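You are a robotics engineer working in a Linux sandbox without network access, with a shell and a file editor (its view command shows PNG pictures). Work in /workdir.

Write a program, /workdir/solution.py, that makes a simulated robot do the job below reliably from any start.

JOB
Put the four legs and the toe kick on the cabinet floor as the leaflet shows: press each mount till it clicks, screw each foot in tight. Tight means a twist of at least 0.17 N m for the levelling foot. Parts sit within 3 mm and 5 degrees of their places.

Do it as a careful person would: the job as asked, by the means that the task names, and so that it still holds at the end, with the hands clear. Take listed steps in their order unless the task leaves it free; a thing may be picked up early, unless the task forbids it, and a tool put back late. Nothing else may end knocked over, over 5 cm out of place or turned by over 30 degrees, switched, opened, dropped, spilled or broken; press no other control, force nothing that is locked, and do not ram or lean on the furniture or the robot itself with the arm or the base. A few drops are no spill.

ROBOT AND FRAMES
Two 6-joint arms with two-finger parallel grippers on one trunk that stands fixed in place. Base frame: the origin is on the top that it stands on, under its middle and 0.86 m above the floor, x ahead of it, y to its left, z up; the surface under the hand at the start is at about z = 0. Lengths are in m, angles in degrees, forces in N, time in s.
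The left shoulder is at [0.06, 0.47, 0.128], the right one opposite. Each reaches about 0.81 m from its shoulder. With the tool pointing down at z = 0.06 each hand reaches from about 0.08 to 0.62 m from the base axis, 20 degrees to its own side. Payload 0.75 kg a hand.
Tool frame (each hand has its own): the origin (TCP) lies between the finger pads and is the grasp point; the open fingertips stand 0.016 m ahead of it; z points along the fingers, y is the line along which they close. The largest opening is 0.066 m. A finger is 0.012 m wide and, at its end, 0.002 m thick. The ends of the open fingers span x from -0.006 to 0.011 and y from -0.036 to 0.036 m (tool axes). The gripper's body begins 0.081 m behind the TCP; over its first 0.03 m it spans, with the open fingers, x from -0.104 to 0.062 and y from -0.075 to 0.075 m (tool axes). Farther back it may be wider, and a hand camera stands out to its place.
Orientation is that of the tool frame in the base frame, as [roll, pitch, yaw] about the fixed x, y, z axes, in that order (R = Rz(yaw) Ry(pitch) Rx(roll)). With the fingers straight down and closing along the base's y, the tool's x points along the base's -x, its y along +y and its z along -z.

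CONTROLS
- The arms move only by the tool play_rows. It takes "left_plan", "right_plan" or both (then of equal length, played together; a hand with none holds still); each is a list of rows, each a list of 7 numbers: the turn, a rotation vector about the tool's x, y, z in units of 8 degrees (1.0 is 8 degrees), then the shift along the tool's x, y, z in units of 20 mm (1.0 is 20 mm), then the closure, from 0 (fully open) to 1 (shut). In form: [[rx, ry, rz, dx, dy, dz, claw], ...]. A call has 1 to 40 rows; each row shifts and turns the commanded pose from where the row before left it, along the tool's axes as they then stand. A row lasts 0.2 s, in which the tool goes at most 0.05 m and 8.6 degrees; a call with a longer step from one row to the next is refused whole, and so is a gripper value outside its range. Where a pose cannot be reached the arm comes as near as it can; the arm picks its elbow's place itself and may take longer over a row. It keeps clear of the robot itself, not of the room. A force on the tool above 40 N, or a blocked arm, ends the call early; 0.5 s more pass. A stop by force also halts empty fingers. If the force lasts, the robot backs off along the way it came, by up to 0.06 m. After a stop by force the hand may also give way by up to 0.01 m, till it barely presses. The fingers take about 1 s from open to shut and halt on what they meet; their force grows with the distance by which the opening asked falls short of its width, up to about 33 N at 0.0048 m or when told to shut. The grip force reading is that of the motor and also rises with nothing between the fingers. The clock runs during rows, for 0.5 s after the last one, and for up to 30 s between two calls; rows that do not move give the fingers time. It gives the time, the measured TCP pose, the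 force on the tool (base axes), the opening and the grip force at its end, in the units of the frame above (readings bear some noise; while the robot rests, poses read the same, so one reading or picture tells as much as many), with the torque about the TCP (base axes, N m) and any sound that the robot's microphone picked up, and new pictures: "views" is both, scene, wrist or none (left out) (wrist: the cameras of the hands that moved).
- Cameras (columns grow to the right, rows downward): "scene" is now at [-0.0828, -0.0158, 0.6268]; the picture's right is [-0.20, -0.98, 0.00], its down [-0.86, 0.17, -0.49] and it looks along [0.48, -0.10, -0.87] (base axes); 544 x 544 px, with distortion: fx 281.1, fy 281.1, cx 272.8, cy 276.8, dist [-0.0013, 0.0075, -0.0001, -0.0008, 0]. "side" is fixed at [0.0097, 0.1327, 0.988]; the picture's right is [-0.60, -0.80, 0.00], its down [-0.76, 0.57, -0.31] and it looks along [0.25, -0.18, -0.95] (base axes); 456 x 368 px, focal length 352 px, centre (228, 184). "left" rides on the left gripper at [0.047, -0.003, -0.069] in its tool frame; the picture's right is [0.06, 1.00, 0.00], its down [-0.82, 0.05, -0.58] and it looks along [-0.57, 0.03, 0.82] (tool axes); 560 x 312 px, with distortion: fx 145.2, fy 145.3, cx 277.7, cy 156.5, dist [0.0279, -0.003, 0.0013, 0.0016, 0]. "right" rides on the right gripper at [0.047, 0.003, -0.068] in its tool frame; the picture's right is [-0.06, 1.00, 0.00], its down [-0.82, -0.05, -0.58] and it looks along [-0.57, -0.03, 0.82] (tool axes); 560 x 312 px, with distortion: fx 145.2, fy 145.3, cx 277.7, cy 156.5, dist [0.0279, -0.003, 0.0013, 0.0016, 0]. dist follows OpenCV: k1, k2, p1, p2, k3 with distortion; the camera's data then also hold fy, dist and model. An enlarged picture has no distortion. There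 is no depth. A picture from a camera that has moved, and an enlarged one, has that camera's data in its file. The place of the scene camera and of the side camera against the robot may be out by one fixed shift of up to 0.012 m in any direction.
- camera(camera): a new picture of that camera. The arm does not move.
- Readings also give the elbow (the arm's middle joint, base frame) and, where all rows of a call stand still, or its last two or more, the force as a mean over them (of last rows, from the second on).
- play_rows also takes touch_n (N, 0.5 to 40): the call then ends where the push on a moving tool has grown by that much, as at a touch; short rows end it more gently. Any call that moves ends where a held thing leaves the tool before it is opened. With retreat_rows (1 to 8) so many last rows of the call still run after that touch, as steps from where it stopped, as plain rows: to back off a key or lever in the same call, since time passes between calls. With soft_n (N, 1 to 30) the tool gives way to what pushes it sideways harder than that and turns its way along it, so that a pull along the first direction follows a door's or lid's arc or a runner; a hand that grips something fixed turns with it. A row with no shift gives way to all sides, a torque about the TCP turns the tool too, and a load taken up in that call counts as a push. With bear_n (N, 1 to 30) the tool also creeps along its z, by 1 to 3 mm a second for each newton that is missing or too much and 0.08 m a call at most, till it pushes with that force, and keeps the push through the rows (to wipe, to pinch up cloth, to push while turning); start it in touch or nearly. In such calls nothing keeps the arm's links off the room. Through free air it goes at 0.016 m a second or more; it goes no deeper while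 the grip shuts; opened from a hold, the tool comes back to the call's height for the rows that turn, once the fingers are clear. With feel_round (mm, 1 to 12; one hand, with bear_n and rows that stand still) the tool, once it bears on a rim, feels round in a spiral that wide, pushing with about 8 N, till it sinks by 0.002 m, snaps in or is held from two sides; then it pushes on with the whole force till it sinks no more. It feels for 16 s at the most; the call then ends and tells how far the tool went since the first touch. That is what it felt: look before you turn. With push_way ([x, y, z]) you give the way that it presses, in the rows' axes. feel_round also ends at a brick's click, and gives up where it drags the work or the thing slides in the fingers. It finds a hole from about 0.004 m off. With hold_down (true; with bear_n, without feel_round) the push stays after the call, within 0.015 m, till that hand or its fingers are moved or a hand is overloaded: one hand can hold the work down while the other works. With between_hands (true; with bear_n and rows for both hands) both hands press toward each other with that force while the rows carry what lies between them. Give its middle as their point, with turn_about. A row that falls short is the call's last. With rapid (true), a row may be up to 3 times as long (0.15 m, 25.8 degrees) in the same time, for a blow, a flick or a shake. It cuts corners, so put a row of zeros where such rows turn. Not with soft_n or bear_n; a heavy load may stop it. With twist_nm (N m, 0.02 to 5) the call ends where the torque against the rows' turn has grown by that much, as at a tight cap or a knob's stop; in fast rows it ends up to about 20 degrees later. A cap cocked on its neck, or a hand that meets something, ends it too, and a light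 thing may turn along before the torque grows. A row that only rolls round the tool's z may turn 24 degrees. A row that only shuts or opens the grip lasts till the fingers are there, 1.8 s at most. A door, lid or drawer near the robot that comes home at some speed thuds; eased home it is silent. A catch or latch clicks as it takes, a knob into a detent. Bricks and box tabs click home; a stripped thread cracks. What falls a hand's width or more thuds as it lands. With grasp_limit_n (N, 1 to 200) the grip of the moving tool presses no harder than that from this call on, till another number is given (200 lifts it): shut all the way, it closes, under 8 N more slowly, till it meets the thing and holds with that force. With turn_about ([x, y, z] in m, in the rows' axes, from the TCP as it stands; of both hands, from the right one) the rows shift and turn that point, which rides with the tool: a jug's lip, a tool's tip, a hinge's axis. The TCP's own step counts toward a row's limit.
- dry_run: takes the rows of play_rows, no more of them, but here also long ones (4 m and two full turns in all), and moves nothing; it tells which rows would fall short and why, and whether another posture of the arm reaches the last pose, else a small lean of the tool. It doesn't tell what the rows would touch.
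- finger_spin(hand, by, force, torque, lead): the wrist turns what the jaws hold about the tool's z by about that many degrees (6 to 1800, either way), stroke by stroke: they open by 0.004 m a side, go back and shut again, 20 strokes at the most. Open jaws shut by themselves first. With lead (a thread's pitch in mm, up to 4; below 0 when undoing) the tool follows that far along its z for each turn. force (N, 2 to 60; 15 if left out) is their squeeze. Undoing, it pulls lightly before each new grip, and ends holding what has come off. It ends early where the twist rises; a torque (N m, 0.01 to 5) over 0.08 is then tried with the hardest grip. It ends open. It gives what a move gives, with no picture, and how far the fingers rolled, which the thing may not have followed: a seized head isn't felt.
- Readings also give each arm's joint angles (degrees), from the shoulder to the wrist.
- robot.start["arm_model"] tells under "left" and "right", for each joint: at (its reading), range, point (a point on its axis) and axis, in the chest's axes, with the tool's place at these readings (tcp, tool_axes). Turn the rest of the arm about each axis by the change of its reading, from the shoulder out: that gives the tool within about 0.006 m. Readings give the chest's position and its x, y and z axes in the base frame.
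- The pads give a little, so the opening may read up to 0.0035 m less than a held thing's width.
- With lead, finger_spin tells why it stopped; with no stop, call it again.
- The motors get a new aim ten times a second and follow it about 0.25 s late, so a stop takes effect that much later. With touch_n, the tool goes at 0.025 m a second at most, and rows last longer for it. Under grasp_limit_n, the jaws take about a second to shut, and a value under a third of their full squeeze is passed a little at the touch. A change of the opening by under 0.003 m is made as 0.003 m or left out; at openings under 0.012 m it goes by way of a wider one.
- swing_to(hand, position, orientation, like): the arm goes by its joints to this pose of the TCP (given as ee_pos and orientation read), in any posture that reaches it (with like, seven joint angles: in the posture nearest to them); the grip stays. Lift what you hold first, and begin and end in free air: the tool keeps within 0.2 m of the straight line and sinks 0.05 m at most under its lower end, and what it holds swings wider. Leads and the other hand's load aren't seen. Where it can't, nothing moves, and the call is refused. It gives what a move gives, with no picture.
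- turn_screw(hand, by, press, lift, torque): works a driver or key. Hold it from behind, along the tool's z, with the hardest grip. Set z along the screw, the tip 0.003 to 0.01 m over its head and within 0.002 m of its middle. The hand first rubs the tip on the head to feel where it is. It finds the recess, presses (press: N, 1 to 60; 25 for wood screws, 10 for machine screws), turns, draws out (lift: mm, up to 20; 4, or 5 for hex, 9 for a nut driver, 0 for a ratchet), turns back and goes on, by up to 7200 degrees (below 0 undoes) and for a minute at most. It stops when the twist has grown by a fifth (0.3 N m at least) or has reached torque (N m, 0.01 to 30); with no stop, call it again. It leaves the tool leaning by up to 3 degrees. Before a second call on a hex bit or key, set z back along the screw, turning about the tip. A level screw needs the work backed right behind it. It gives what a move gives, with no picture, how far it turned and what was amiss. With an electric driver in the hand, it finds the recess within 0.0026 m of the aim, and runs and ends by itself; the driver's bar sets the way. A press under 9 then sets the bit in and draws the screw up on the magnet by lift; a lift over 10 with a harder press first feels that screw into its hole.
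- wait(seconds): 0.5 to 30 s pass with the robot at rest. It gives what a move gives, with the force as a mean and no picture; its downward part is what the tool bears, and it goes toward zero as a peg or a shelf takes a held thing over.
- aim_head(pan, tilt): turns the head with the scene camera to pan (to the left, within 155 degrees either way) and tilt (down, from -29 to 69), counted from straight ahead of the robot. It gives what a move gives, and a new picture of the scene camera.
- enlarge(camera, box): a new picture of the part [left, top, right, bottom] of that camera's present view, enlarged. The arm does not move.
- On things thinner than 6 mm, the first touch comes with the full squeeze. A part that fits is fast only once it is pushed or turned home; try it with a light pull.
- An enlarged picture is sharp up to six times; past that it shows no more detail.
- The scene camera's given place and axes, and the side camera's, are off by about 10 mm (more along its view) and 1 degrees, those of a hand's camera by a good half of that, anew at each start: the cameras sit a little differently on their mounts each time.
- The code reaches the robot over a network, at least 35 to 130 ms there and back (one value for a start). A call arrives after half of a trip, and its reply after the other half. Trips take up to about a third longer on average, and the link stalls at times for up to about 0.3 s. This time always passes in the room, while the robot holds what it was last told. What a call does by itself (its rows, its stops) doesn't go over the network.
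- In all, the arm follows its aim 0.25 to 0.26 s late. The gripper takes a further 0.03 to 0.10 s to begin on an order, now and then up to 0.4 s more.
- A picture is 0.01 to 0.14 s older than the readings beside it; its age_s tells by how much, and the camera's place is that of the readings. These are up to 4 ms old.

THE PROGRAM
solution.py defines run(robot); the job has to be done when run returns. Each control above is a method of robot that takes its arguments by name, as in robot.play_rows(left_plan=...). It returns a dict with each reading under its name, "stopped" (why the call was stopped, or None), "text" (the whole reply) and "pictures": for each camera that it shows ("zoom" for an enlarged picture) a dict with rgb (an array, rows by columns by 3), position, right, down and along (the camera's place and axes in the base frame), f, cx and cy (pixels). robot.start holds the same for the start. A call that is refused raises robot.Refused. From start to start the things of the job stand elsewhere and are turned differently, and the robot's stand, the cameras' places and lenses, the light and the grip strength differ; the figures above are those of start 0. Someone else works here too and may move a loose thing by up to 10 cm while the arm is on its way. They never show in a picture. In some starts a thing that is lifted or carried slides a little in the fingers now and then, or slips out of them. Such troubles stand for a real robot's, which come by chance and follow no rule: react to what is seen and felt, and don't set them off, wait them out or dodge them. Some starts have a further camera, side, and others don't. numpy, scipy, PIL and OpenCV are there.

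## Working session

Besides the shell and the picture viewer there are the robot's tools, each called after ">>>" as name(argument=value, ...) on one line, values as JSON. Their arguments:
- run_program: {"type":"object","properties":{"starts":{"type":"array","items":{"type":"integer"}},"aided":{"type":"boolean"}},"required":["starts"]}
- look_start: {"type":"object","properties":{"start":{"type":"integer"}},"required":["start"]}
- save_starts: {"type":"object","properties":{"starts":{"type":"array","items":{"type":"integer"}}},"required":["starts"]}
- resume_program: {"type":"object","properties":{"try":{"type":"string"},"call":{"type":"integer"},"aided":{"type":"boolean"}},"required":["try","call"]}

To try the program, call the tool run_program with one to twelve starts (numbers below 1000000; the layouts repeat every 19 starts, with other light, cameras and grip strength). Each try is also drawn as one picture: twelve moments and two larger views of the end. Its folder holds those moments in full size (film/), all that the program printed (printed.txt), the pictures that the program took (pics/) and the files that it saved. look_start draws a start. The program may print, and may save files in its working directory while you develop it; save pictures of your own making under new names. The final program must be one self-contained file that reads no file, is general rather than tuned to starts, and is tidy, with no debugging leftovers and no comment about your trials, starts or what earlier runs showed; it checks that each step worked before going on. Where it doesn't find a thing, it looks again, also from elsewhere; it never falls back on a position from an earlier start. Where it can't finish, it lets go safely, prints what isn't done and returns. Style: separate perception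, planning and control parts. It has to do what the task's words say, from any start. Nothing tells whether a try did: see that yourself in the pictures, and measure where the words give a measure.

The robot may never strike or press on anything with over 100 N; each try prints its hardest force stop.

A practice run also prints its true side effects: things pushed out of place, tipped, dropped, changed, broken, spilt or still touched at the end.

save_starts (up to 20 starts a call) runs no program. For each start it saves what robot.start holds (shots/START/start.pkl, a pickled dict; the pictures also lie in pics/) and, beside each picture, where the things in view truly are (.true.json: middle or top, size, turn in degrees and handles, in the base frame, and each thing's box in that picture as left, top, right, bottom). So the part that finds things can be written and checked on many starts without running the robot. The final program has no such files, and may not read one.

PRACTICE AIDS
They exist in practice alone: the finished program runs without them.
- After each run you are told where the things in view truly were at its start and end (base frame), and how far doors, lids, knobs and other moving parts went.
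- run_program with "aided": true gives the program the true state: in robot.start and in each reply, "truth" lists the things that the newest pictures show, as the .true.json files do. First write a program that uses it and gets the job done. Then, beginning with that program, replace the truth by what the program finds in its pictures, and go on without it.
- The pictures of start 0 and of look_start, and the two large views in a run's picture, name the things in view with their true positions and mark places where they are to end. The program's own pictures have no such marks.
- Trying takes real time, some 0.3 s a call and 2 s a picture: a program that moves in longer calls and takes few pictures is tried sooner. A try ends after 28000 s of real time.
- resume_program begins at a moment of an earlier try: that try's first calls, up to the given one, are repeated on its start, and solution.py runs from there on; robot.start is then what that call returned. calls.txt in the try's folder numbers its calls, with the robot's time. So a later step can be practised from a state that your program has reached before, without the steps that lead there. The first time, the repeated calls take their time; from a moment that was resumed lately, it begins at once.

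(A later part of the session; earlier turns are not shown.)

```bash
cd /workdir && cat src/20_shapes.py
```

```text
# ----------------------------------------------------------------------------
# Shapes of the things
# ----------------------------------------------------------------------------

MAT_Z, PANEL_Z = 0.014, 0.032
WHITE, BLUE, MAT, WOOD, DARK, GREY, PALE, BLACK = range(8)


class Ring:
    """A cylinder about the z axis, hollow where bore is not zero."""

    def __init__(self, radius, low, high, bore=0.0, centre=(0, 0)):
        self.radius, self.low, self.high, self.bore = radius, low, high, bore
        self.centre = np.array(centre, float)

    def distance(self, points):
        radial = norm(points[..., :2] - self.centre, axis=-1)
        side = np.maximum(radial - self.radius, self.bore - radial if self.bore else -1)
        end = np.maximum(points[..., 2] - self.high, self.low - points[..., 2])
        return np.hypot(np.maximum(side, 0), np.maximum(end, 0)) + np.minimum(np.maximum(side, end), 0)

    def hides(self, points, eye, skin=0.0002):
        way, flat = eye - points, points[:, :2] - self.centre
        rise = np.where(abs(way[:, 2]) < 1e-9, 1e-9, way[:, 2])
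        ends = (np.array([[self.low + skin], [self.high - skin]]) - points[:, 2]) / rise
        first, last = np.maximum(ends.min(0), 0), np.minimum(ends.max(0), 1)
        nearest = -(flat * way[:, :2]).sum(1) / ((way[:, :2] ** 2).sum(1) + 1e-12)
        radial = [norm(flat + t[:, None] * way[:, :2], axis=1)
                  for t in (np.clip(nearest, first, last), first, last)]
        return ((first < last) & (radial[0] < self.radius - skin)
                & (np.maximum(radial[1], radial[2]) > self.bore + skin))


class Block:
    """A convex solid: the points p with normals @ p <= limits."""

    def __init__(self, normals, limits):
        size = norm(np.array(normals, float), axis=1)
        self.normals, self.limits = np.array(normals) / size[:, None], np.array(limits) / size

    @classmethod
    def box(cls, low, high):
        return cls(np.r_[np.eye(3), -np.eye(3)], np.r_[high, -np.array(low)])

    def distance(self, points):
        return (points @ self.normals.T - self.limits).max(-1)

    def hides(self, points, eye, skin=0.0002):
        rate = (eye - points) @ self.normals.T
        rate = np.where(abs(rate) < 1e-9, 1e-9, rate)
        crossing = (self.limits - skin - points @ self.normals.T) / rate
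        return np.where(rate < 0, crossing, 0).max(1).clip(0) < np.where(rate > 0, crossing, 1).min(1).clip(None, 1)


class Shape:
    """A solid made of pieces, with lines that show as edges and coloured spots on its skin."""

    def __init__(self, name, pieces, lines=(), skin=None):
        self.name, self.pieces, self.lines, self.skin = name, pieces, list(lines), skin or {}
        self.points = np.concatenate([line[0] for line in self.lines] + list(self.skin.values()) + [np.empty((0, 3))])
        self.radius = norm(self.points, axis=1).max() if skin else np.inf

    def distance(self, points):
        return np.min([piece.distance(points) for piece in self.pieces], 0)

    def hides(self, points, eye):
        return np.any([piece.hides(points, eye) for piece in self.pieces], 0)

    def contours(self, eye):
        """Further lines that depend on where the eye is."""
        return []

    def edges(self, eye):
        lines = self.lines + self.contours(eye)
        points, tangents = (np.concatenate([line[k] for line in lines]) for k in (0, 1))
        signs = np.concatenate([np.full(len(line[0]), line[2] if len(line) > 2 else 0) for line in lines])
        seen = ~self.hides(points, eye)
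        return points[seen], tangents[seen], signs[seen]

    def spots(self, eye):
        """The spots of the skin that the eye sees, and their colours."""
        points = np.concatenate(list(self.skin.values()))
        colours = np.concatenate([np.full(len(spots), colour) for colour, spots in self.skin.items()])
        seen = ~self.hides(points, eye)
        return points[seen], colours[seen]

    def sketch(self, pose, eye):
        """An equivalent pose, and the edges and spots that show from afar."""
        eye = apply(inverse(pose), eye)
        return pose, self.edges(eye), self.spots(eye)


class Body:
    """A shape at a pose."""

    def __init__(self, shape, pose):
        self.shape, self.pose = shape, pose

    @property
    def place(self):
        return self.pose[:3, 3]

    @property
    def axis(self):
        return self.pose[:3, 2]

    @property
    def points(self):
        return apply(self.pose, self.shape.points)

    def same(self, other):
        return self.shape is other.shape and norm(self.place - other.place) < 0.001

    def moved(self, motion):
        return Body(self.shape, motion @ self.pose)

    def distance(self, points):
        return self.shape.distance(apply(inverse(self.pose), points))

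    def hides(self, points, eye):
        back = inverse(self.pose)
        return self.shape.hides(apply(back, points), apply(back, eye))


def hidden(points, eye, bodies):
    return np.any([body.hides(points, eye) for body in bodies] + [np.zeros(len(points), bool)], 0)


def outline(half_x, half_y, z, count, centre=(0, 0)):
    """The four sides of a level rectangle, anticlockwise from the one at +y."""
    corners = np.c_[centre + np.array([[1, 1], [-1, 1], [-1, -1], [1, -1]]) * [half_x, half_y], np.full(4, z)]
    return [segment(a, b, count) for a, b in zip(corners, np.roll(corners, -1, 0))]


def rings(*sizes):
    """Points on level circles, given as radius and height."""
    return np.concatenate([circle(r, z, int(4 + 500 * r), start=100 * z, end=100 * z + 2 * np.pi)[0] for r, z in sizes])


def lattice(xs, ys, zs):
    return np.stack(np.meshgrid(xs, ys, zs, indexing='ij'), -1).reshape(-1, 3)


class Panel(Shape):
    """The cabinet floor: origin in the middle of its top, y toward the blue stripe."""

    HALF = np.array([0.14, 0.12])
    STRIPE = (0.094, 0.110)
    HOLES = np.array([[0.1, 0.045, 0], [-0.1, 0.045, 0], [0.1, -0.08, 0], [-0.1, -0.08, 0]])

    def __init__(self):
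        lines = [(*segment([0.135, self.STRIPE[1], 0], [-0.135, self.STRIPE[1], 0], 30), 1),
                 (*segment([-0.135, self.STRIPE[0], 0], [0.135, self.STRIPE[0], 0], 30), 1)]
        lines += [(*circle(0.008, 0, 20, hole[:2]), 1) for hole in self.HOLES]
        super().__init__('panel', [Block.box([*-self.HALF, -0.018], [*self.HALF, 0])], lines)
        self.sides = outline(*self.HALF, 0, 40)

    def contours(self, eye):
        """The outline. A long side that faces the eye is as white as the top, a short one is shaded."""
        lines = []
        for k, (points, tangents) in enumerate(self.sides):
            facing = (eye - points[0]) @ np.cross(tangents[0], UP) > 0
            lines += [(points, tangents, -1)] * bool(k % 2 or not facing)
            lines += [(points - 0.0175 * UP, tangents, -1)] * bool(facing)
        return lines

    def plan(self, x, y):
        """What speaks for each colour at these places of the panel's plane."""
        beyond = np.maximum(abs(x) - self.HALF[0], abs(y) - self.HALF[1])
        stripe = (beyond < 0) & (y > self.STRIPE[0]) & (y < self.STRIPE[1])
        return {WHITE: 1.0 * (beyond < 0) - stripe - (beyond > 0) * (beyond < 0.03), BLUE: 3.0 * stripe}


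class Board(Shape):
    """The kit board: origin in the middle of its mat, x toward the leaflet."""

    HALF = np.array([0.17, 0.3])
    RIM = 0.006
    HOLDERS = ((-0.132, 0.197, 0.012), (-0.078, 0.258, 0.012), (0.084, 0.197, 0.022), (0.138, 0.258, 0.022))

    def __init__(self):
        x, y = self.HALF
        pieces = [Block.box([-x, -y, -MAT_Z], [x, y, 0])]
        lines = [(*side, 1) for side in outline(x - 0.003, y - self.RIM, 0, 50)]
        for side in (-1, 1):
            middle = side * (y - self.RIM / 2)
            pieces.append(Block.box([-x, middle - self.RIM / 2, 0], [x, middle + self.RIM / 2, 0.022]))
            for along, across, height in self.HOLDERS:
                place = np.array([along, side * across, 0])
                pieces.append(Block.box(place - [0.017, 0.017, 0], place + [0.017, 0.017, height]))
                lines += outline(0.017, 0.017, height, 5, place[:2])
        super().__init__('board', pieces, lines)

    def plan(self, x, y):
        beyond = np.maximum(abs(x) - self.HALF[0], abs(y) - self.HALF[1])
        return {MAT: 1.0 * (beyond < 0) - (beyond > 0) * (beyond < 0.03), WOOD: -0.5 * (beyond < -0.01)}


class Kick(Shape):
    """The toe kick: origin at half height between the clips' middles, y toward its board."""

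    FACE, BACK, half = 0.031, 0.043, 0.04
    CLIP = (0.0025, 0.0165)

    def __init__(self):
        face, back, top = self.FACE, self.BACK, self.half
        pieces, lines, dark = [Block.box([-0.14, face, -top], [0.14, back, top])], [], []
        for y in (face, back):
            lines += [segment([-0.138, y, z], [0.138, y, z], 36) for z in (-top, top)]
            lines += [segment([x, y, -0.038], [x, y, 0.038], 10) for x in (-0.14, 0.14)]
        lines += [segment([x, face, top], [x, back, top], 4) for x in (-0.14, 0.14)]
        for x in (-0.1, 0.1):
            pieces += [Ring(0.0192, *self.CLIP, 0.0156, (x, 0)),
                       Block.box([x - 0.007, 0.018, self.CLIP[0]], [x + 0.007, face, self.CLIP[1]]),
                       Block.box([x - 0.018, face - 0.0035, -0.002], [x + 0.018, face, 0.021])]
            lines += [circle(r, z, 20, (x, 0), -0.7, np.pi + 0.7) for r in (0.0156, 0.0192) for z in self.CLIP]
            lines += [segment([x - 0.016, y, z], [x + 0.016, y, z], 8) for y, z in ((face, 0.021), (face - 0.0035, -0.002))]
            lines += [segment([x + u, face - 0.002, 0], [x + u, face - 0.002, 0.019], 6) for u in (-0.018, 0.018)]
            dark.append(lattice(x + np.array([-0.012, 0, 0.012]), [face - 0.0035], [0.004, 0.018]))
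        pale = np.r_[lattice([-0.13, -0.06, 0, 0.06, 0.13], [face, back], [-0.025, 0.01, 0.032]),
                     lattice([-0.11, -0.09, 0.09, 0.11], [back], [0, 0.008, 0.016])]
        white = lattice(np.linspace(-0.13, 0.13, 9), [(face + back) / 2], [top])
        super().__init__('toe kick', pieces, lines, {DARK: np.concatenate(dark), PALE: pale, WHITE: white})


class Turned(Shape):
    """A round part, with its origin in its middle and z up as it is to be fitted."""

    def __init__(self, name, pieces, rims, skin, marks=()):
        super().__init__(name, pieces, [circle(r, z, int(12 + 1600 * r)) for r, z in rims] + list(marks), skin)
        self.half = max(piece.high for piece in pieces)
        self.sketches = [(self.edges(eye), self.spots(eye))
                         for eye in (0.7 * rot_y(a)[:, 2] for a in rad(np.arange(0, 181, 5)))]

    def sketch(self, pose, eye):
        eye = apply(inverse(pose), eye)
        return pose @ frame(rot_z(np.arctan2(eye[1], eye[0]))), *self.sketches[round(angle_between(eye, UP) / 5)]

    def contours(self, eye):
        lines, facing, away = [], np.arctan2(eye[1], eye[0]), norm(eye[:2])
        for piece in self.pieces:
            if away > 1.05 * piece.radius:
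                for turn in (-1, 1):
                    a = facing + turn * np.arccos(piece.radius / away)
                    x, y = piece.radius * np.cos(a), piece.radius * np.sin(a)
                    count = int(2 + 400 * (piece.high - piece.low))
                    lines.append(segment([x, y, piece.low + 0.001], [x, y, piece.high - 0.001], count))
        return lines


class Foot(Turned):
    """The levelling foot: a dark plate with a lighter disc on top and a threaded stem below."""

    RADIUS, TOP = 0.0252, 0.0147

    def __init__(self):
        radius = self.RADIUS
        super().__init__('foot', [Ring(0.009, -0.016, 0.002), Ring(radius, 0.002, self.TOP)],
                         [(0.009, -0.016), (radius, 0.002), (radius, self.TOP)],
                         {DARK: rings((radius, 0.007), (radius, 0.011), (0.02, 0.002), (0.013, 0.002), (0.009, -0.006)),
                          GREY: rings((0.017, 0.016), (0.009, 0.016))},
                         [(*circle(0.0211, 0.016, 45), -1)])

    def edges(self, eye):
        """The plate is mostly darker than what lies beyond its far rim."""
        points, tangents, signs = super().edges(eye)
        far = ((eye - points) * points)[:, :2].sum(1) < 0
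        return points, tangents, signs + 0.5 * (far & (points[:, 2] == self.TOP))


PANEL, BOARD, KICK, FOOT = Panel(), Board(), Kick(), Foot()
MOUNT = Turned('mount',
               [Ring(0.0075, -0.0195, -0.009), Ring(0.028, -0.0088, -0.0038), Ring(0.02, -0.0038, 0.0188, 0.0151)],
               [(0.0075, -0.0195), (0.028, -0.0088), (0.028, -0.0038), (0.02, 0.0188), (0.0151, 0.0173)],
               {GREY: rings((0.024, -0.0038), (0.024, -0.0088), (0.014, -0.0088), (0.02, 0.002), (0.02, 0.012),
                            (0.0175, 0.0188), (0.0075, -0.014))})
TUBE = Turned('tube', [Ring(0.0148, -0.0393, 0.038), Ring(0.0148, 0.036, 0.0393, 0.0101)],
              [(0.0148, -0.0393), (0.0148, 0.0393)],
              {DARK: rings(*((0.0148, z) for z in np.linspace(-0.032, 0.032, 6)), (0.004, 0.039), (0.004, -0.039))},
              [(*circle(0.01, 0.039, 56), 1)])
NEIGHBOURS = Shape('leaflet and door beside the board',
                   [Block([[-1, 0, 0.727], [0, 1, 0], [0, -1, 0], [0, 0, 1], [1, 0, 0]],
                          [-0.207, 0.25, 0.24, 0.255, 0.42]),
                    Block.box([-0.16, 0.358, -MAT_Z], [0.14, 0.83, 0.005])])
ROOM = Shape('table and mast', [Block([UP], [0]), Ring(0.045, 0, 0.02, centre=(0.03, 0)),
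                                Ring(0.022, 0, 0.15, centre=(0.02, 0)), Ring(0.035, 0.15, 0.7, centre=(-0.01, 0))])

# How many there are, the width where they are gripped, the height of their origin over the panel
# when they are home, how far above that they enter, and the tilts in which they can be set down.
Fitting = namedtuple('Fitting', 'count width seat travel rests')
FITTINGS = {MOUNT: Fitting(4, 0.04, 0.009, 0.0105, (0, 27, 110)),
            TUBE: Fitting(4, 0.0296, 0.0462, 0.021, (0, 90)),
            KICK: Fitting(1, 0.012, 0.04, 0.043, (0,)),
            FOOT: Fitting(4, 0.0504, 0.082, 0.0195, (0, 50, 85))}
# The gripper's widest opening, and how far its fingertips and the middles of its pads lie ahead of the tool's origin.
FULL_GAP, FINGERTIP, PAD = 0.066, 0.016, 0.011


def hand_points(gap):
    """Points on the skin of the gripper, in its tool frame."""
    points = []
    for back in (0, 0.008, 0.017, 0.028, 0.042, 0.06, 0.08):
        half, inner, outer = min(0.006 + 0.36 * back, 0.028), 0.075 * back, min(0.002 + 0.42 * back, 0.03)
        across = gap / 2 + np.array([inner, outer])
        points.append(lattice(0.0025 + np.array([-half, 0, half]), np.r_[across, -across], [FINGERTIP - back]))
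    points.append(lattice([-0.035, 0, 0.035], np.linspace(-0.075, 0.075, 7), [-0.081, -0.111]))
    points.append(lattice([0.035, 0.062], [-0.02, 0, 0.02], [-0.066, -0.092]))
    points += [lattice([x], [-0.022, 0, 0.022], [z]) for x, z in
               ((-0.104, -0.094), (-0.082, -0.103), (-0.06, -0.11), (-0.113, -0.117), (-0.073, -0.136))]
    points += [circle(0.04, z, 8)[0] for z in (-0.14, -0.185, -0.23)]
    return np.concatenate(points)


def gripper(gap):
    """The gripper as something that blocks the view."""
    limits = [0.017, -gap / 2 - 0.0002, gap / 2 + 0.01, 0.0153, 0.0103, 0.06]
    fingers = [Block([[0, 0, 1], [0, -s, -0.075], [0, s, 0.42], [1, 0, 0.36], [-1, 0, 0.36], [0, 0, -1]], limits)
               for s in (1, -1)]
    return Shape('gripper', fingers + [Block.box([-0.035, -0.075, -0.115], [0.035, 0.075, -0.081]),
                                       Block.box([-0.11, -0.022, -0.135], [-0.035, 0.022, -0.094]),
                                       Ring(0.04, -0.24, -0.115)])
```

```bash
cd /workdir && cat src/60_planning.py
```

```text
# ----------------------------------------------------------------------------
# Planning
# ----------------------------------------------------------------------------

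Move = namedtuple('Move', 'cost side pose opening aim', defaults=(np.inf, None, None, None, None))
SPINS = [frame(rot_z(a)) for a in rad(np.arange(0, 360, 15))]
# Angles by which the tool may lean on a part, and the heights at which the pads then touch it.
HOLDS = {MOUNT: ((0, 30, 60, 90), (0.007, 0.0115, 0.0148, 0.016)),
         TUBE: ((0, 170), (0.021, 0.021)),
         KICK: ((0, 50), (0.026, 0.026)),
         FOOT: ((0, 90, 130, 150), (0.011, 0.01, 0.004, 0.004))}
REGRASP_COST = 3.5
HOLE_REACH, OVERHANG = 0.548, 0.01
# The room round its own shoulder that an arm keeps its hand out of.
PEDESTAL = Ring(0.112, -0.2, 0.06)
HAND_POINTS = hand_points(FULL_GAP)


def cheapest(moves):
    return min(moves, key=lambda move: move.cost, default=Move())


def grasp(shape, lean):
    """The tool's pose on a part; it leans about the line along which the fingers close."""
    across = (KICK.FACE + KICK.BACK) / 2 if shape is KICK else 0
    return backed(frame(rot_y(np.pi + rad(lean)), [0, across, np.interp(abs(lean), *HOLDS[shape])]), PAD)


def grasps(shape):
    """All grasps of a part, each with its cost, the straightest first."""
    most = HOLDS[shape][0][-1]
    for lean in sorted(range(-most, most + 1, 10), key=abs):
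        for roll in (SPINS[0], SPINS[12]) if shape is KICK else SPINS[:1]:
            yield min(abs(lean) / 40, 1.5), grasp(shape, lean) @ roll


def spins(shape):
    return SPINS[:1] if shape is KICK else SPINS


def clearance(points, obstacles, enough=0.03):
    """The least distance from each set of points (last but one axis) to the obstacles."""
    flat = points.reshape(-1, 3)
    room = np.full(len(flat), enough)
    for body in obstacles:
        near = ((flat - body.place) ** 2).sum(1) < (body.shape.radius + enough) ** 2
        if near.any():
            room[near] = np.minimum(room[near], body.distance(flat[near]))
    return room.reshape(points.shape[:-1]).min(-1)


def carried(poses, points):
    """The points as they lie with each of the poses."""
    poses = np.asarray(poses)
    return points @ np.swapaxes(poses[..., :3, :3], -1, -2) + poses[..., None, :3, 3]


def arc(start, goal, bump, count):
    """A joint path that eases in and out, while the shoulder lifts the arm by the bump on the way."""
    share = np.arange(1, count + 1) / count
    path = start + np.outer(share ** 2 * (3 - 2 * share), goal - start)
    path[:, 1] -= bump * np.sin(np.pi * share)
    return path


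def pointing_down(place, yaw=0.0):
    return frame(rot_z(yaw) @ rot_y(np.pi), place)


class Planner:
    """Chooses arms, grasps, paths and places from what is known about the table.

    It shuns moves like those that have failed, and with each failure accepts a little less room for the fingers."""

    def __init__(self, table, arms):
        self.table, self.arms = table, arms
        self.failed = []

    def strain(self, side, pose):
        """How awkward a pose is for an arm; infinite if it cannot take it."""
        joints = self.arms[side].model.joints(pose)
        if joints is None:
            return np.inf
        _, _, elbow, twist, bend, roll = abs(deg(joints))
        if elbow < 25 or twist > 80 or deg(joints[4]) < 14 or bend > 120 or roll > 166:
            return np.inf
        if elbow > 135 and PEDESTAL.distance(apply(pose, HAND_POINTS) - self.arms[side].model.shoulder).min() < 0:
            return np.inf
        return (max(0, 55 - elbow) / 40 + max(0, 30 - bend) / 20 + max(0, roll - 130) / 80 + (twist / 70) ** 2
                + 0.08 * abs(joints - self.arms[side].joints).sum())

    def caution(self, side, pose):
        """A cost for being like the moves that have failed."""
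        return sum(np.exp(-(norm(pose[:3, 3] - move.pose[:3, 3]) / 0.05) ** 2)
                   * (0.4 + 1.2 * (move.side == side) * (pose[:3, 1] @ move.pose[:3, 1]) ** 4
                      * np.exp(-(angle_between(pose[:3, 2], move.pose[:3, 2]) / 20) ** 2))
                   for move in self.failed if move.side)

    def reach(self, side, place):
        model = self.arms[side].model
        return norm((place - model.shoulder - model.shift)[..., :2], axis=-1)

    def best_pose(self, side, poses, width, rise, obstacles, steepest=62):
        """The best of the tool poses at which to grip or let go of a thing of that width.

        The hand has to get there along its fingers, and straight down from the height rise."""
        poses = np.array([pose for pose in poses if tilt_of(pose) > 180 - steepest])
        costs = np.array([self.strain(side, pose) + 0.8 * ((180 - tilt_of(pose)) / 45) ** 2 for pose in poses])
        if not np.isfinite(costs).any():
            return Move()
        poses, costs = poses[np.isfinite(costs)], costs[np.isfinite(costs)]
        ways = [[pose, backed(pose, 0.015), backed(pose, 0.035), raised(pose, rise / 2), raised(pose, rise)]
                for pose in poses]
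        costs += [0.5 * max(self.strain(side, way[2]), self.strain(side, way[4])) + self.caution(side, way[0])
                  for way in ways]
        moves = []
        for spare, extra, least in ((0.022, 0, 0.002), (0.011, 0.8, 0.002), (0.007, 3, -0.001 * min(1 + len(self.failed), 4))):
            opening = min(width + spare, FULL_GAP)
            room = clearance(carried(ways, hand_points(opening)), obstacles).min(1)
            totals = costs + extra + np.where(room < least, np.inf, 3 * (1 - np.minimum(room / 0.016, 1)) ** 2)
            moves.append(Move(totals.min(), side, poses[totals.argmin()], opening))
            if cheapest(moves).cost < costs.min() + (0.8 if not extra else 3):
                break
        return cheapest(moves)

    def seat_for(self, side, held, seats):
        """The best way to put a held part into one of the seats."""
        fitting, obstacles, back = FITTINGS[held.shape], self.table.everything, inverse(held.pose)
        return cheapest(self.best_pose(side, [self.table.target(seat) @ spin @ back for spin in spins(held.shape)],
                                       fitting.width, fitting.travel + 0.014, obstacles, 54)._replace(aim=seat)
                        for seat in seats)

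    def stands(self, shape, seats, but=None):
        """Free places to set a part down, from where it can go to one of the seats, or else that are out of the way.

        Each is a cost and the poses in which the part may rest there."""
        table, stands = self.table, []
        things = [body for body in table.assembly[1:] + table.loose if body is not but] + self.panel_track()
        helpers = [side for side in SIDES
                   if any(self.reach(side, table.mouths(seat).mean(0)) < HOLE_REACH + 0.03 for seat in seats)]
        for ground in table.grounds[0 if seats else 1:2]:
            steps = (np.linspace(-half, half, int(half / 0.0175) * 2 + 1) for half in ground.shape.HALF - 0.04)
            for place in apply(ground.pose, lattice(*steps, [0])):
                reach = min((self.reach(side, place) for side in helpers), default=0)
                for tilt in FITTINGS[shape].rests if reach < 0.54 else ():
                    count = 12 if tilt or shape is KICK else 1
                    poses = [frame(rot_z(yaw_of(ground.pose) + 2 * np.pi * k / count) @ rot_y(rad(tilt)), place)
                             for k in range(count)]
                    poses = np.array([raised(pose, place[2] - apply(pose, shape.points)[:, 2].min()) for pose in poses])
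                    points = carried(poses, shape.points[::5])
                    room = clearance(points, things, 0.05)
                    points[..., 2] = np.maximum(points[..., 2], place[2] + 0.008)
                    free = (room > 0.012) & (clearance(points, table.everything[-3:] + [table.panel]) > 0.0075)
                    if free.any():
                        cost = tilt / 40 + max(0, reach - 0.44) * 10 + (0.05 - room[free].min()) * 30
                        stands.append((cost, poses[free]))
        return sorted(stands, key=lambda stand: stand[0])

    def stand_for(self, side, held, stands):
        """The best way to set a held part down."""
        best, back, tried = Move(), inverse(held.pose), 0
        for cost, rests in stands:
            poses = [rest @ spin @ back for rest in rests for spin in spins(held.shape)[::1 if len(rests) == 1 else 6]]
            if cost > best.cost - 0.5 or tried == 10:
                break
            if self.reach(side, rests[0][:3, 3]) < 0.56 and max(map(tilt_of, poses)) > 125:
                move = self.best_pose(side, poses, FITTINGS[held.shape].width, 0.05, self.table.everything, 55)
                best, tried = cheapest([best, move._replace(cost=move.cost + cost)]), tried + 1
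        return best

    def pick(self, bodies, seats):
        """The best grasp of one of the bodies: to fit it at once, or else to set it down and take it anew."""
        shape, best = bodies[0].shape, Move()
        for extra in (0, REGRASP_COST) if seats else (REGRASP_COST,):
            stands = self.stands(shape, seats, bodies[0] if len(bodies) == 1 else None) if 0 < extra < best.cost - 2 else []
            for cost, hold in grasps(shape) if stands or not extra else ():
                held = Body(shape, inverse(hold))
                for side in SIDES if cost + extra < best.cost - 0.3 else ():
                    move = cheapest(self.best_pose(
                        side, [body.pose @ spin @ hold for spin in spins(shape)],
                        FITTINGS[shape].width, 0.035, [other for other in self.table.everything if other is not body]
                    )._replace(aim=(body, held)) for body in bodies if self.reach(side, body.place) < 0.8)
                    if move.cost + cost + extra < best.cost:
                        then = self.stand_for(side, held, stands) if extra else self.seat_for(side, held, seats)
                        best = cheapest([best, move._replace(cost=move.cost + cost + extra + then.cost)])
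        return best

    def put(self, side, seats):
        """The best way to get rid of the part in a hand: aim is its seat, or None where it is set down."""
        held = self.table.held[side]
        move = self.seat_for(side, held, seats)
        if move.cost > REGRASP_COST + 1:
            aside = self.stand_for(side, held, self.stands(held.shape, seats))
            move = cheapest([move, aside._replace(cost=aside.cost + REGRASP_COST)])
        return move

    def from_above(self, seat, hold, width):
        """The best way to bring the upright tool to a placed part; hold is its pose in the part's frame."""
        body = self.table.part(seat)
        place = apply(body.pose, hold[:3, 3])
        yaws = yaw_of(body.pose) + rad([0, 180] if seat.shape is KICK else np.arange(0, 360, 15))
        others = [other for other in self.table.everything if not other.same(body)]
        return cheapest(self.best_pose(side, [pointing_down(place, yaw) for yaw in yaws], width, 0.02, others)
                        for side in SIDES)

    def stroke(self, seat):
        """The arm to screw a foot in, the wrist's angle at which to begin a stroke, and the stroke's length."""
        body = self.table.part(seat)
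        place = body.place + grasp(FOOT, 0)[:3, 3]
        others = [other for other in self.table.everything if not other.same(body)]
        rolls, options = np.arange(-165, 166, 15), []
        for side, arm in self.arms.items():
            joints = self.upright(side, raised(frame(None, place), 0.015)[:3, 3], 0)
            if joints is not None:
                poses = [shifted(arm.model.pose(np.r_[joints[:5], rad(roll)]), -0.018 * UP) for roll in rolls]
                free = np.r_[0, clearance(carried(poses, HAND_POINTS), others) > 0.004, 0]
                for first, end in np.flatnonzero(np.diff(free)).reshape(-1, 2):
                    options.append((end - first - 20 * self.reach(side, place), side, rolls[first], rolls[end - 1]))
        if not options:
            raise Trouble('no arm can turn the foot')
        _, side, first, last = max(options)
        return side, rad(first), last - first

    def upright(self, side, place, roll):
        """The joints that point the tool down at a place with the wrist at the given roll, or None."""
        model = self.arms[side].model
        joints = model.joints(pointing_down(place, np.arctan2(*(place - model.shoulder)[1::-1])))
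        return None if joints is None else np.r_[joints[:5], roll]

    def on_foot(self, side, seat, roll):
        """The tool's pose to turn a foot, with the wrist at the given roll."""
        joints = self.upright(side, self.table.part(seat).place + grasp(FOOT, 0)[:3, 3], roll)
        if joints is None:
            raise Trouble('the foot is out of reach')
        return self.arms[side].model.pose(joints)

    def firm_way(self, side, seat):
        """The level way, rather toward the panel's middle, in which an arm is stiffest at a seat."""
        place = self.table.part(seat).place
        way = unit((place - self.arms[side].model.shoulder) * [1, 1, 0])
        return way if way @ (self.table.panel.place - place) > 0 else -way

    def hover(self, side, pose, opening):
        """Where to look from before going on to a pose."""
        for way in (0.08, 0.06, 0.045):
            room = clearance(apply(backed(pose, way), hand_points(opening)), self.table.everything)
            if room > 0.01 and np.isfinite(self.strain(side, backed(pose, way))):
                return backed(pose, way)
        return backed(pose, 0.035)

    def lookout(self, side, pose, seat):
        """A pose near the given one from which the hand camera sees past the held part to the seat's mouth."""
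        arm, held = self.arms[side], self.table.held[side]
        if seat.shape is KICK:
            return raised(pose, FITTINGS[KICK].travel + 0.03)
        rim = self.table.mouths(seat) + circle(0.01 if seat.shape is MOUNT else 0.017, 0.001, 12)[0]
        points = np.r_[hand_points(arm.gap), held.points[::4]]
        level = [unit(way - way[2] * UP) for way in pose[:3, :2].T]
        best = -np.inf, raised(pose, FITTINGS[seat.shape].travel + 0.014)
        for back, aside, up in lattice([0, 0.02, 0.035, 0.05, 0.065], [0, -0.04, 0.04], [0.018, 0.035, 0.06]):
            place = shifted(pose, -back * level[0] + aside * level[1] + (FITTINGS[seat.shape].travel + up) * UP)
            eye = place @ arm.model.camera
            local = apply(inverse(eye), rim)
            seen = ((abs(local[:, :2]) < local[:, 2:] * [1.5, 0.98]).all(1)
                    & ~hidden(rim, eye[:3, 3], [held.moved(place), Body(gripper(arm.gap), place)]
                              + self.table.assembly[1:] + self.table.loose))
            merit = seen.mean() - 3 * norm([back, aside, up])
            if merit > best[0] and np.isfinite(self.strain(side, place)) and clearance(
                    apply(place, points), self.table.everything) > 0.012:
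                best = merit, place
        return best[1]

    def end_view(self, body):
        """The best way to look at one end of a round part from above."""
        moves, others = [], [other for other in self.table.everything if other is not body]
        for side, arm in self.arms.items():
            for end, out, yaw in lattice([1, -1], [0.75, 0.3, -0.1], rad(np.arange(0, 360, 30))):
                way = end * body.axis
                face, sight = body.place + body.shape.half * way, unit(UP + out * unit(way * [1, 1, 0]))
                turn = pointing_down([0, 0, 0], yaw)[:3, :3]
                turn = aligning(turn @ unit(np.array([-0.55, 0, 1])), -sight) @ turn
                pose = frame(turn, face + 0.19 * sight - turn @ arm.model.camera[:3, 3])
                if (way @ sight > 0.45 and tilt_of(pose) > 135 and not hidden(face[None], face + 0.19 * sight, others)
                        and clearance(apply(pose, HAND_POINTS), others) > 0.012):
                    moves.append(Move(self.strain(side, pose) + self.caution(side, pose)
                                      + 2 * abs(way @ sight - 0.85), side, pose))
        return cheapest(moves)

    def bump(self, side, goal):
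        """The least lift of the shoulder that keeps the hand and its load clear on the way to a posture."""
        arm = self.arms[side]
        if self.table.panel is None:
            return 0.0
        points = hand_points(max(arm.gap, FULL_GAP * (1 - arm.claw)))
        if side in self.table.held:
            points = np.r_[points, self.table.held[side].points[::4]]
        share = np.arange(21) / 20
        way = norm(arm.model.pose(goal)[:3, 3] - arm.pose[:3, 3])
        shortfalls = {}
        for bump in (0, 0.04, 0.1, 0.18, 0.28, 0.4):
            poses = [arm.model.pose(joints) for joints in (arm.joints, *arc(arm.joints, goal, bump, 20))]
            room = clearance(carried(poses, points), self.table.everything)
            wanted = np.minimum(room[0] - 0.002 + 0.15 * way * share, room[-1] - 0.002 + 0.15 * way * (1 - share))
            shortfalls[bump] = (np.minimum(wanted, 0.025) - room).max()
            if shortfalls[bump] <= 0:
                break
        return min(shortfalls, key=shortfalls.get)

    def parked(self, side):
        return self.arms[side].model.read_joints(pointing_down([0.24, -0.42 * SIDES[side], 0.28], rad(16) * SIDES[side]))

    def panel_views(self, side):
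        """Postures, as different as can be, from which a hand camera sees the panel."""
        model, middle, sign = self.arms[side].model, self.table.panel.place, SIDES[side]
        outward = unit((middle - model.shoulder) * [1, 1, 0])
        for spin, pitch, roll, z in ((0, 0, 0, 0.21), (80, 0, 0, 0.17), (70, 22, -18, 0.17), (0, 32, 0, 0.16),
                                     (-70, 22, 18, 0.17), (-85, 0, 0, 0.17), (-20, -18, 0, 0.19)):
            turn = (rot_z(np.arctan2(outward[1], outward[0])) @ rot_y(-rad(pitch)) @ rot([rad(roll), 0, 0])
                    @ rot_y(np.pi) @ rot_z(rad(spin * sign)))
            look = turn @ [-0.2, 0, 1]
            place = middle + look / look[2] * (z + 0.069 - PANEL_Z) - turn @ model.camera[:3, 3]
            place = np.array([np.clip(place[0], 0.15, 0.4), place[1], z])
            for nearer in np.arange(0, 0.4, 0.01):
                pose = frame(turn, place - nearer * outward)
                joints = model.joints(pose)
                if joints is not None and joints[2] > rad(35) and clearance(
                        apply(pose, HAND_POINTS), self.table.everything) > 0.022:
                    yield joints
                    break

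    def table_views(self, side):
        """Poses from which a hand camera sees its side of the board."""
        for x, y, yaw in ((0.36, 0.16, 180), (0.2, 0.2, 90), (0.3, 0.25, 0)):
            pose = pointing_down([x, -y * SIDES[side], 0.27], rad(yaw + 45) * SIDES[side])
            if np.isfinite(self.strain(side, pose)):
                yield pose

    def margins(self, holes):
        """By how much each hole is near enough to the board to bear a push, and within an arm's reach."""
        inside = BOARD.HALF - abs(apply(inverse(self.table.board.pose), holes)[..., :2])
        return np.minimum(inside.min(-1) + OVERHANG, HOLE_REACH - np.min([self.reach(side, holes) for side in SIDES], 0))

    def panel_shift(self):
        """A short shift of the panel after which all holes can be worked at, or None if none is needed or will do."""
        table = self.table
        holes = apply(table.panel.pose, PANEL.HOLES)
        margin = self.margins(holes).min()
        if margin > 0.005:
            return None
        spots = lattice(*(np.arange(-half, half, 0.004) for half in BOARD.HALF), [0.006])
        posts = np.concatenate([apply(table.board.pose, spots[BOARD.distance(spots) < 0.001])]
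                               + [body.points for body in table.loose if body.shape is KICK])
        posts[:, 2] = PANEL_Z - 0.009
        shifts = lattice(*[np.arange(-0.2, 0.2, 0.002)] * 2, [0])
        margins = self.margins(holes + shifts[:, None]).min(1)
        merits = np.minimum(margins, 0.025) - 0.1 * norm(shifts, axis=1)
        for k in np.argsort(-merits):
            if margins[k] > max(0, margin + 0.006) and all(
                    table.panel.distance(posts - share * shifts[k]).min() > 0.004 * share for share in (1, 0.7, 0.4)):
                return shifts[k]
        return None

    def panel_track(self):
        """The room that the panel needs to be shifted."""
        shift = self.panel_shift()
        if shift is None:
            return []
        room = Shape('track', [Block.box([*-PANEL.HALF - 0.012, -0.02], [*PANEL.HALF + 0.012, 0.2])])
        return [Body(room, shifted(self.table.panel.pose, shift * share)) for share in (0.4, 0.8, 1.1)]
```

View /workdir/runs/042_start48/film.png

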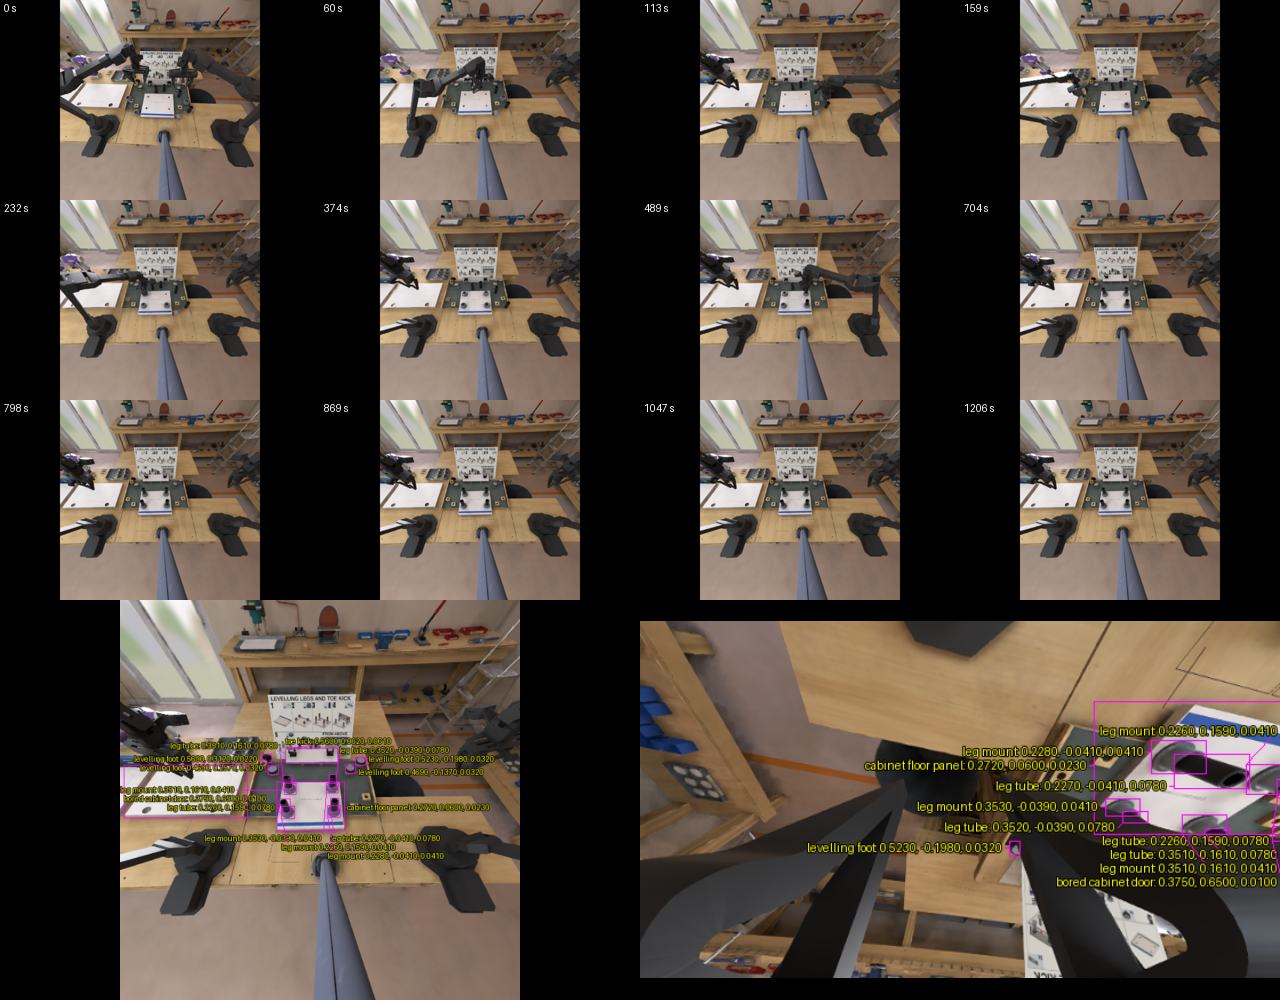

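```bash
cd /workdir && export OMP_NUM_THREADS=1; grep -l "toe kick is not in the fingers" runs/*/printed.txt runs/*/log.txt 2>/dev/null; echo; for r in runs/03[3-9]_* runs/04[0-3]_*; do n=$(cat $r/printed.txt $r/log.txt 2>/dev/null | grep -c "not in the fingers"); [ $n -gt 0 ] && echo $r $(cat $r/printed.txt $r/log.txt 2>/dev/null | grep -o "the [a-z ]* is not in the fingers" | sort | uniq -c | tr '\n' ';'); done; cat runs/042_start48/printed.txt | head -30
```

```text
runs/028_start0/printed.txt
runs/034_start25/printed.txt
runs/039_start94/printed.txt
runs/042_start48/printed.txt
runs/028_start0/log.txt
runs/034_start25/log.txt
runs/039_start94/log.txt
runs/042_start48/log.txt

runs/033_start19 1 the tube is not in the fingers;
runs/033_start37 8 the foot is not in the fingers; 1 the tube is not in the fingers;
runs/033_start53 1 the foot is not in the fingers;
runs/034_start25 2 the toe kick is not in the fingers;
runs/034_start37 10 the foot is not in the fingers;
runs/034_start56 10 the foot is not in the fingers;
runs/039_start75 20 the foot is not in the fingers;
runs/039_start91 2 the foot is not in the fingers;
runs/039_start94 2 the toe kick is not in the fingers;
runs/042_start104 4 the tube is not in the fingers;
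runs/042_start48 2 the toe kick is not in the fingers;
runs/042_start94 2 the tube is not in the fingers;
Trouble: the toe kick is not in the fingers.
Trouble: the toe kick is not where it seemed to be.
Trouble: the toe kick is not where it seemed to be.
Trouble: the toe kick is not where it seemed to be.
Trouble: the toe kick is not where it seemed to be.
Trouble: the toe kick is not where it seemed to be.
Trouble: the toe kick is not where it seemed to be.
Trouble: the toe kick is not where it seemed to be.
Trouble: the toe kick is not where it seemed to be.
Trouble: a part cannot be found.
Trouble: a part cannot be found.
mount: done
tube: done
toe kick: 1 not fitted
foot: 4 not fitted
```

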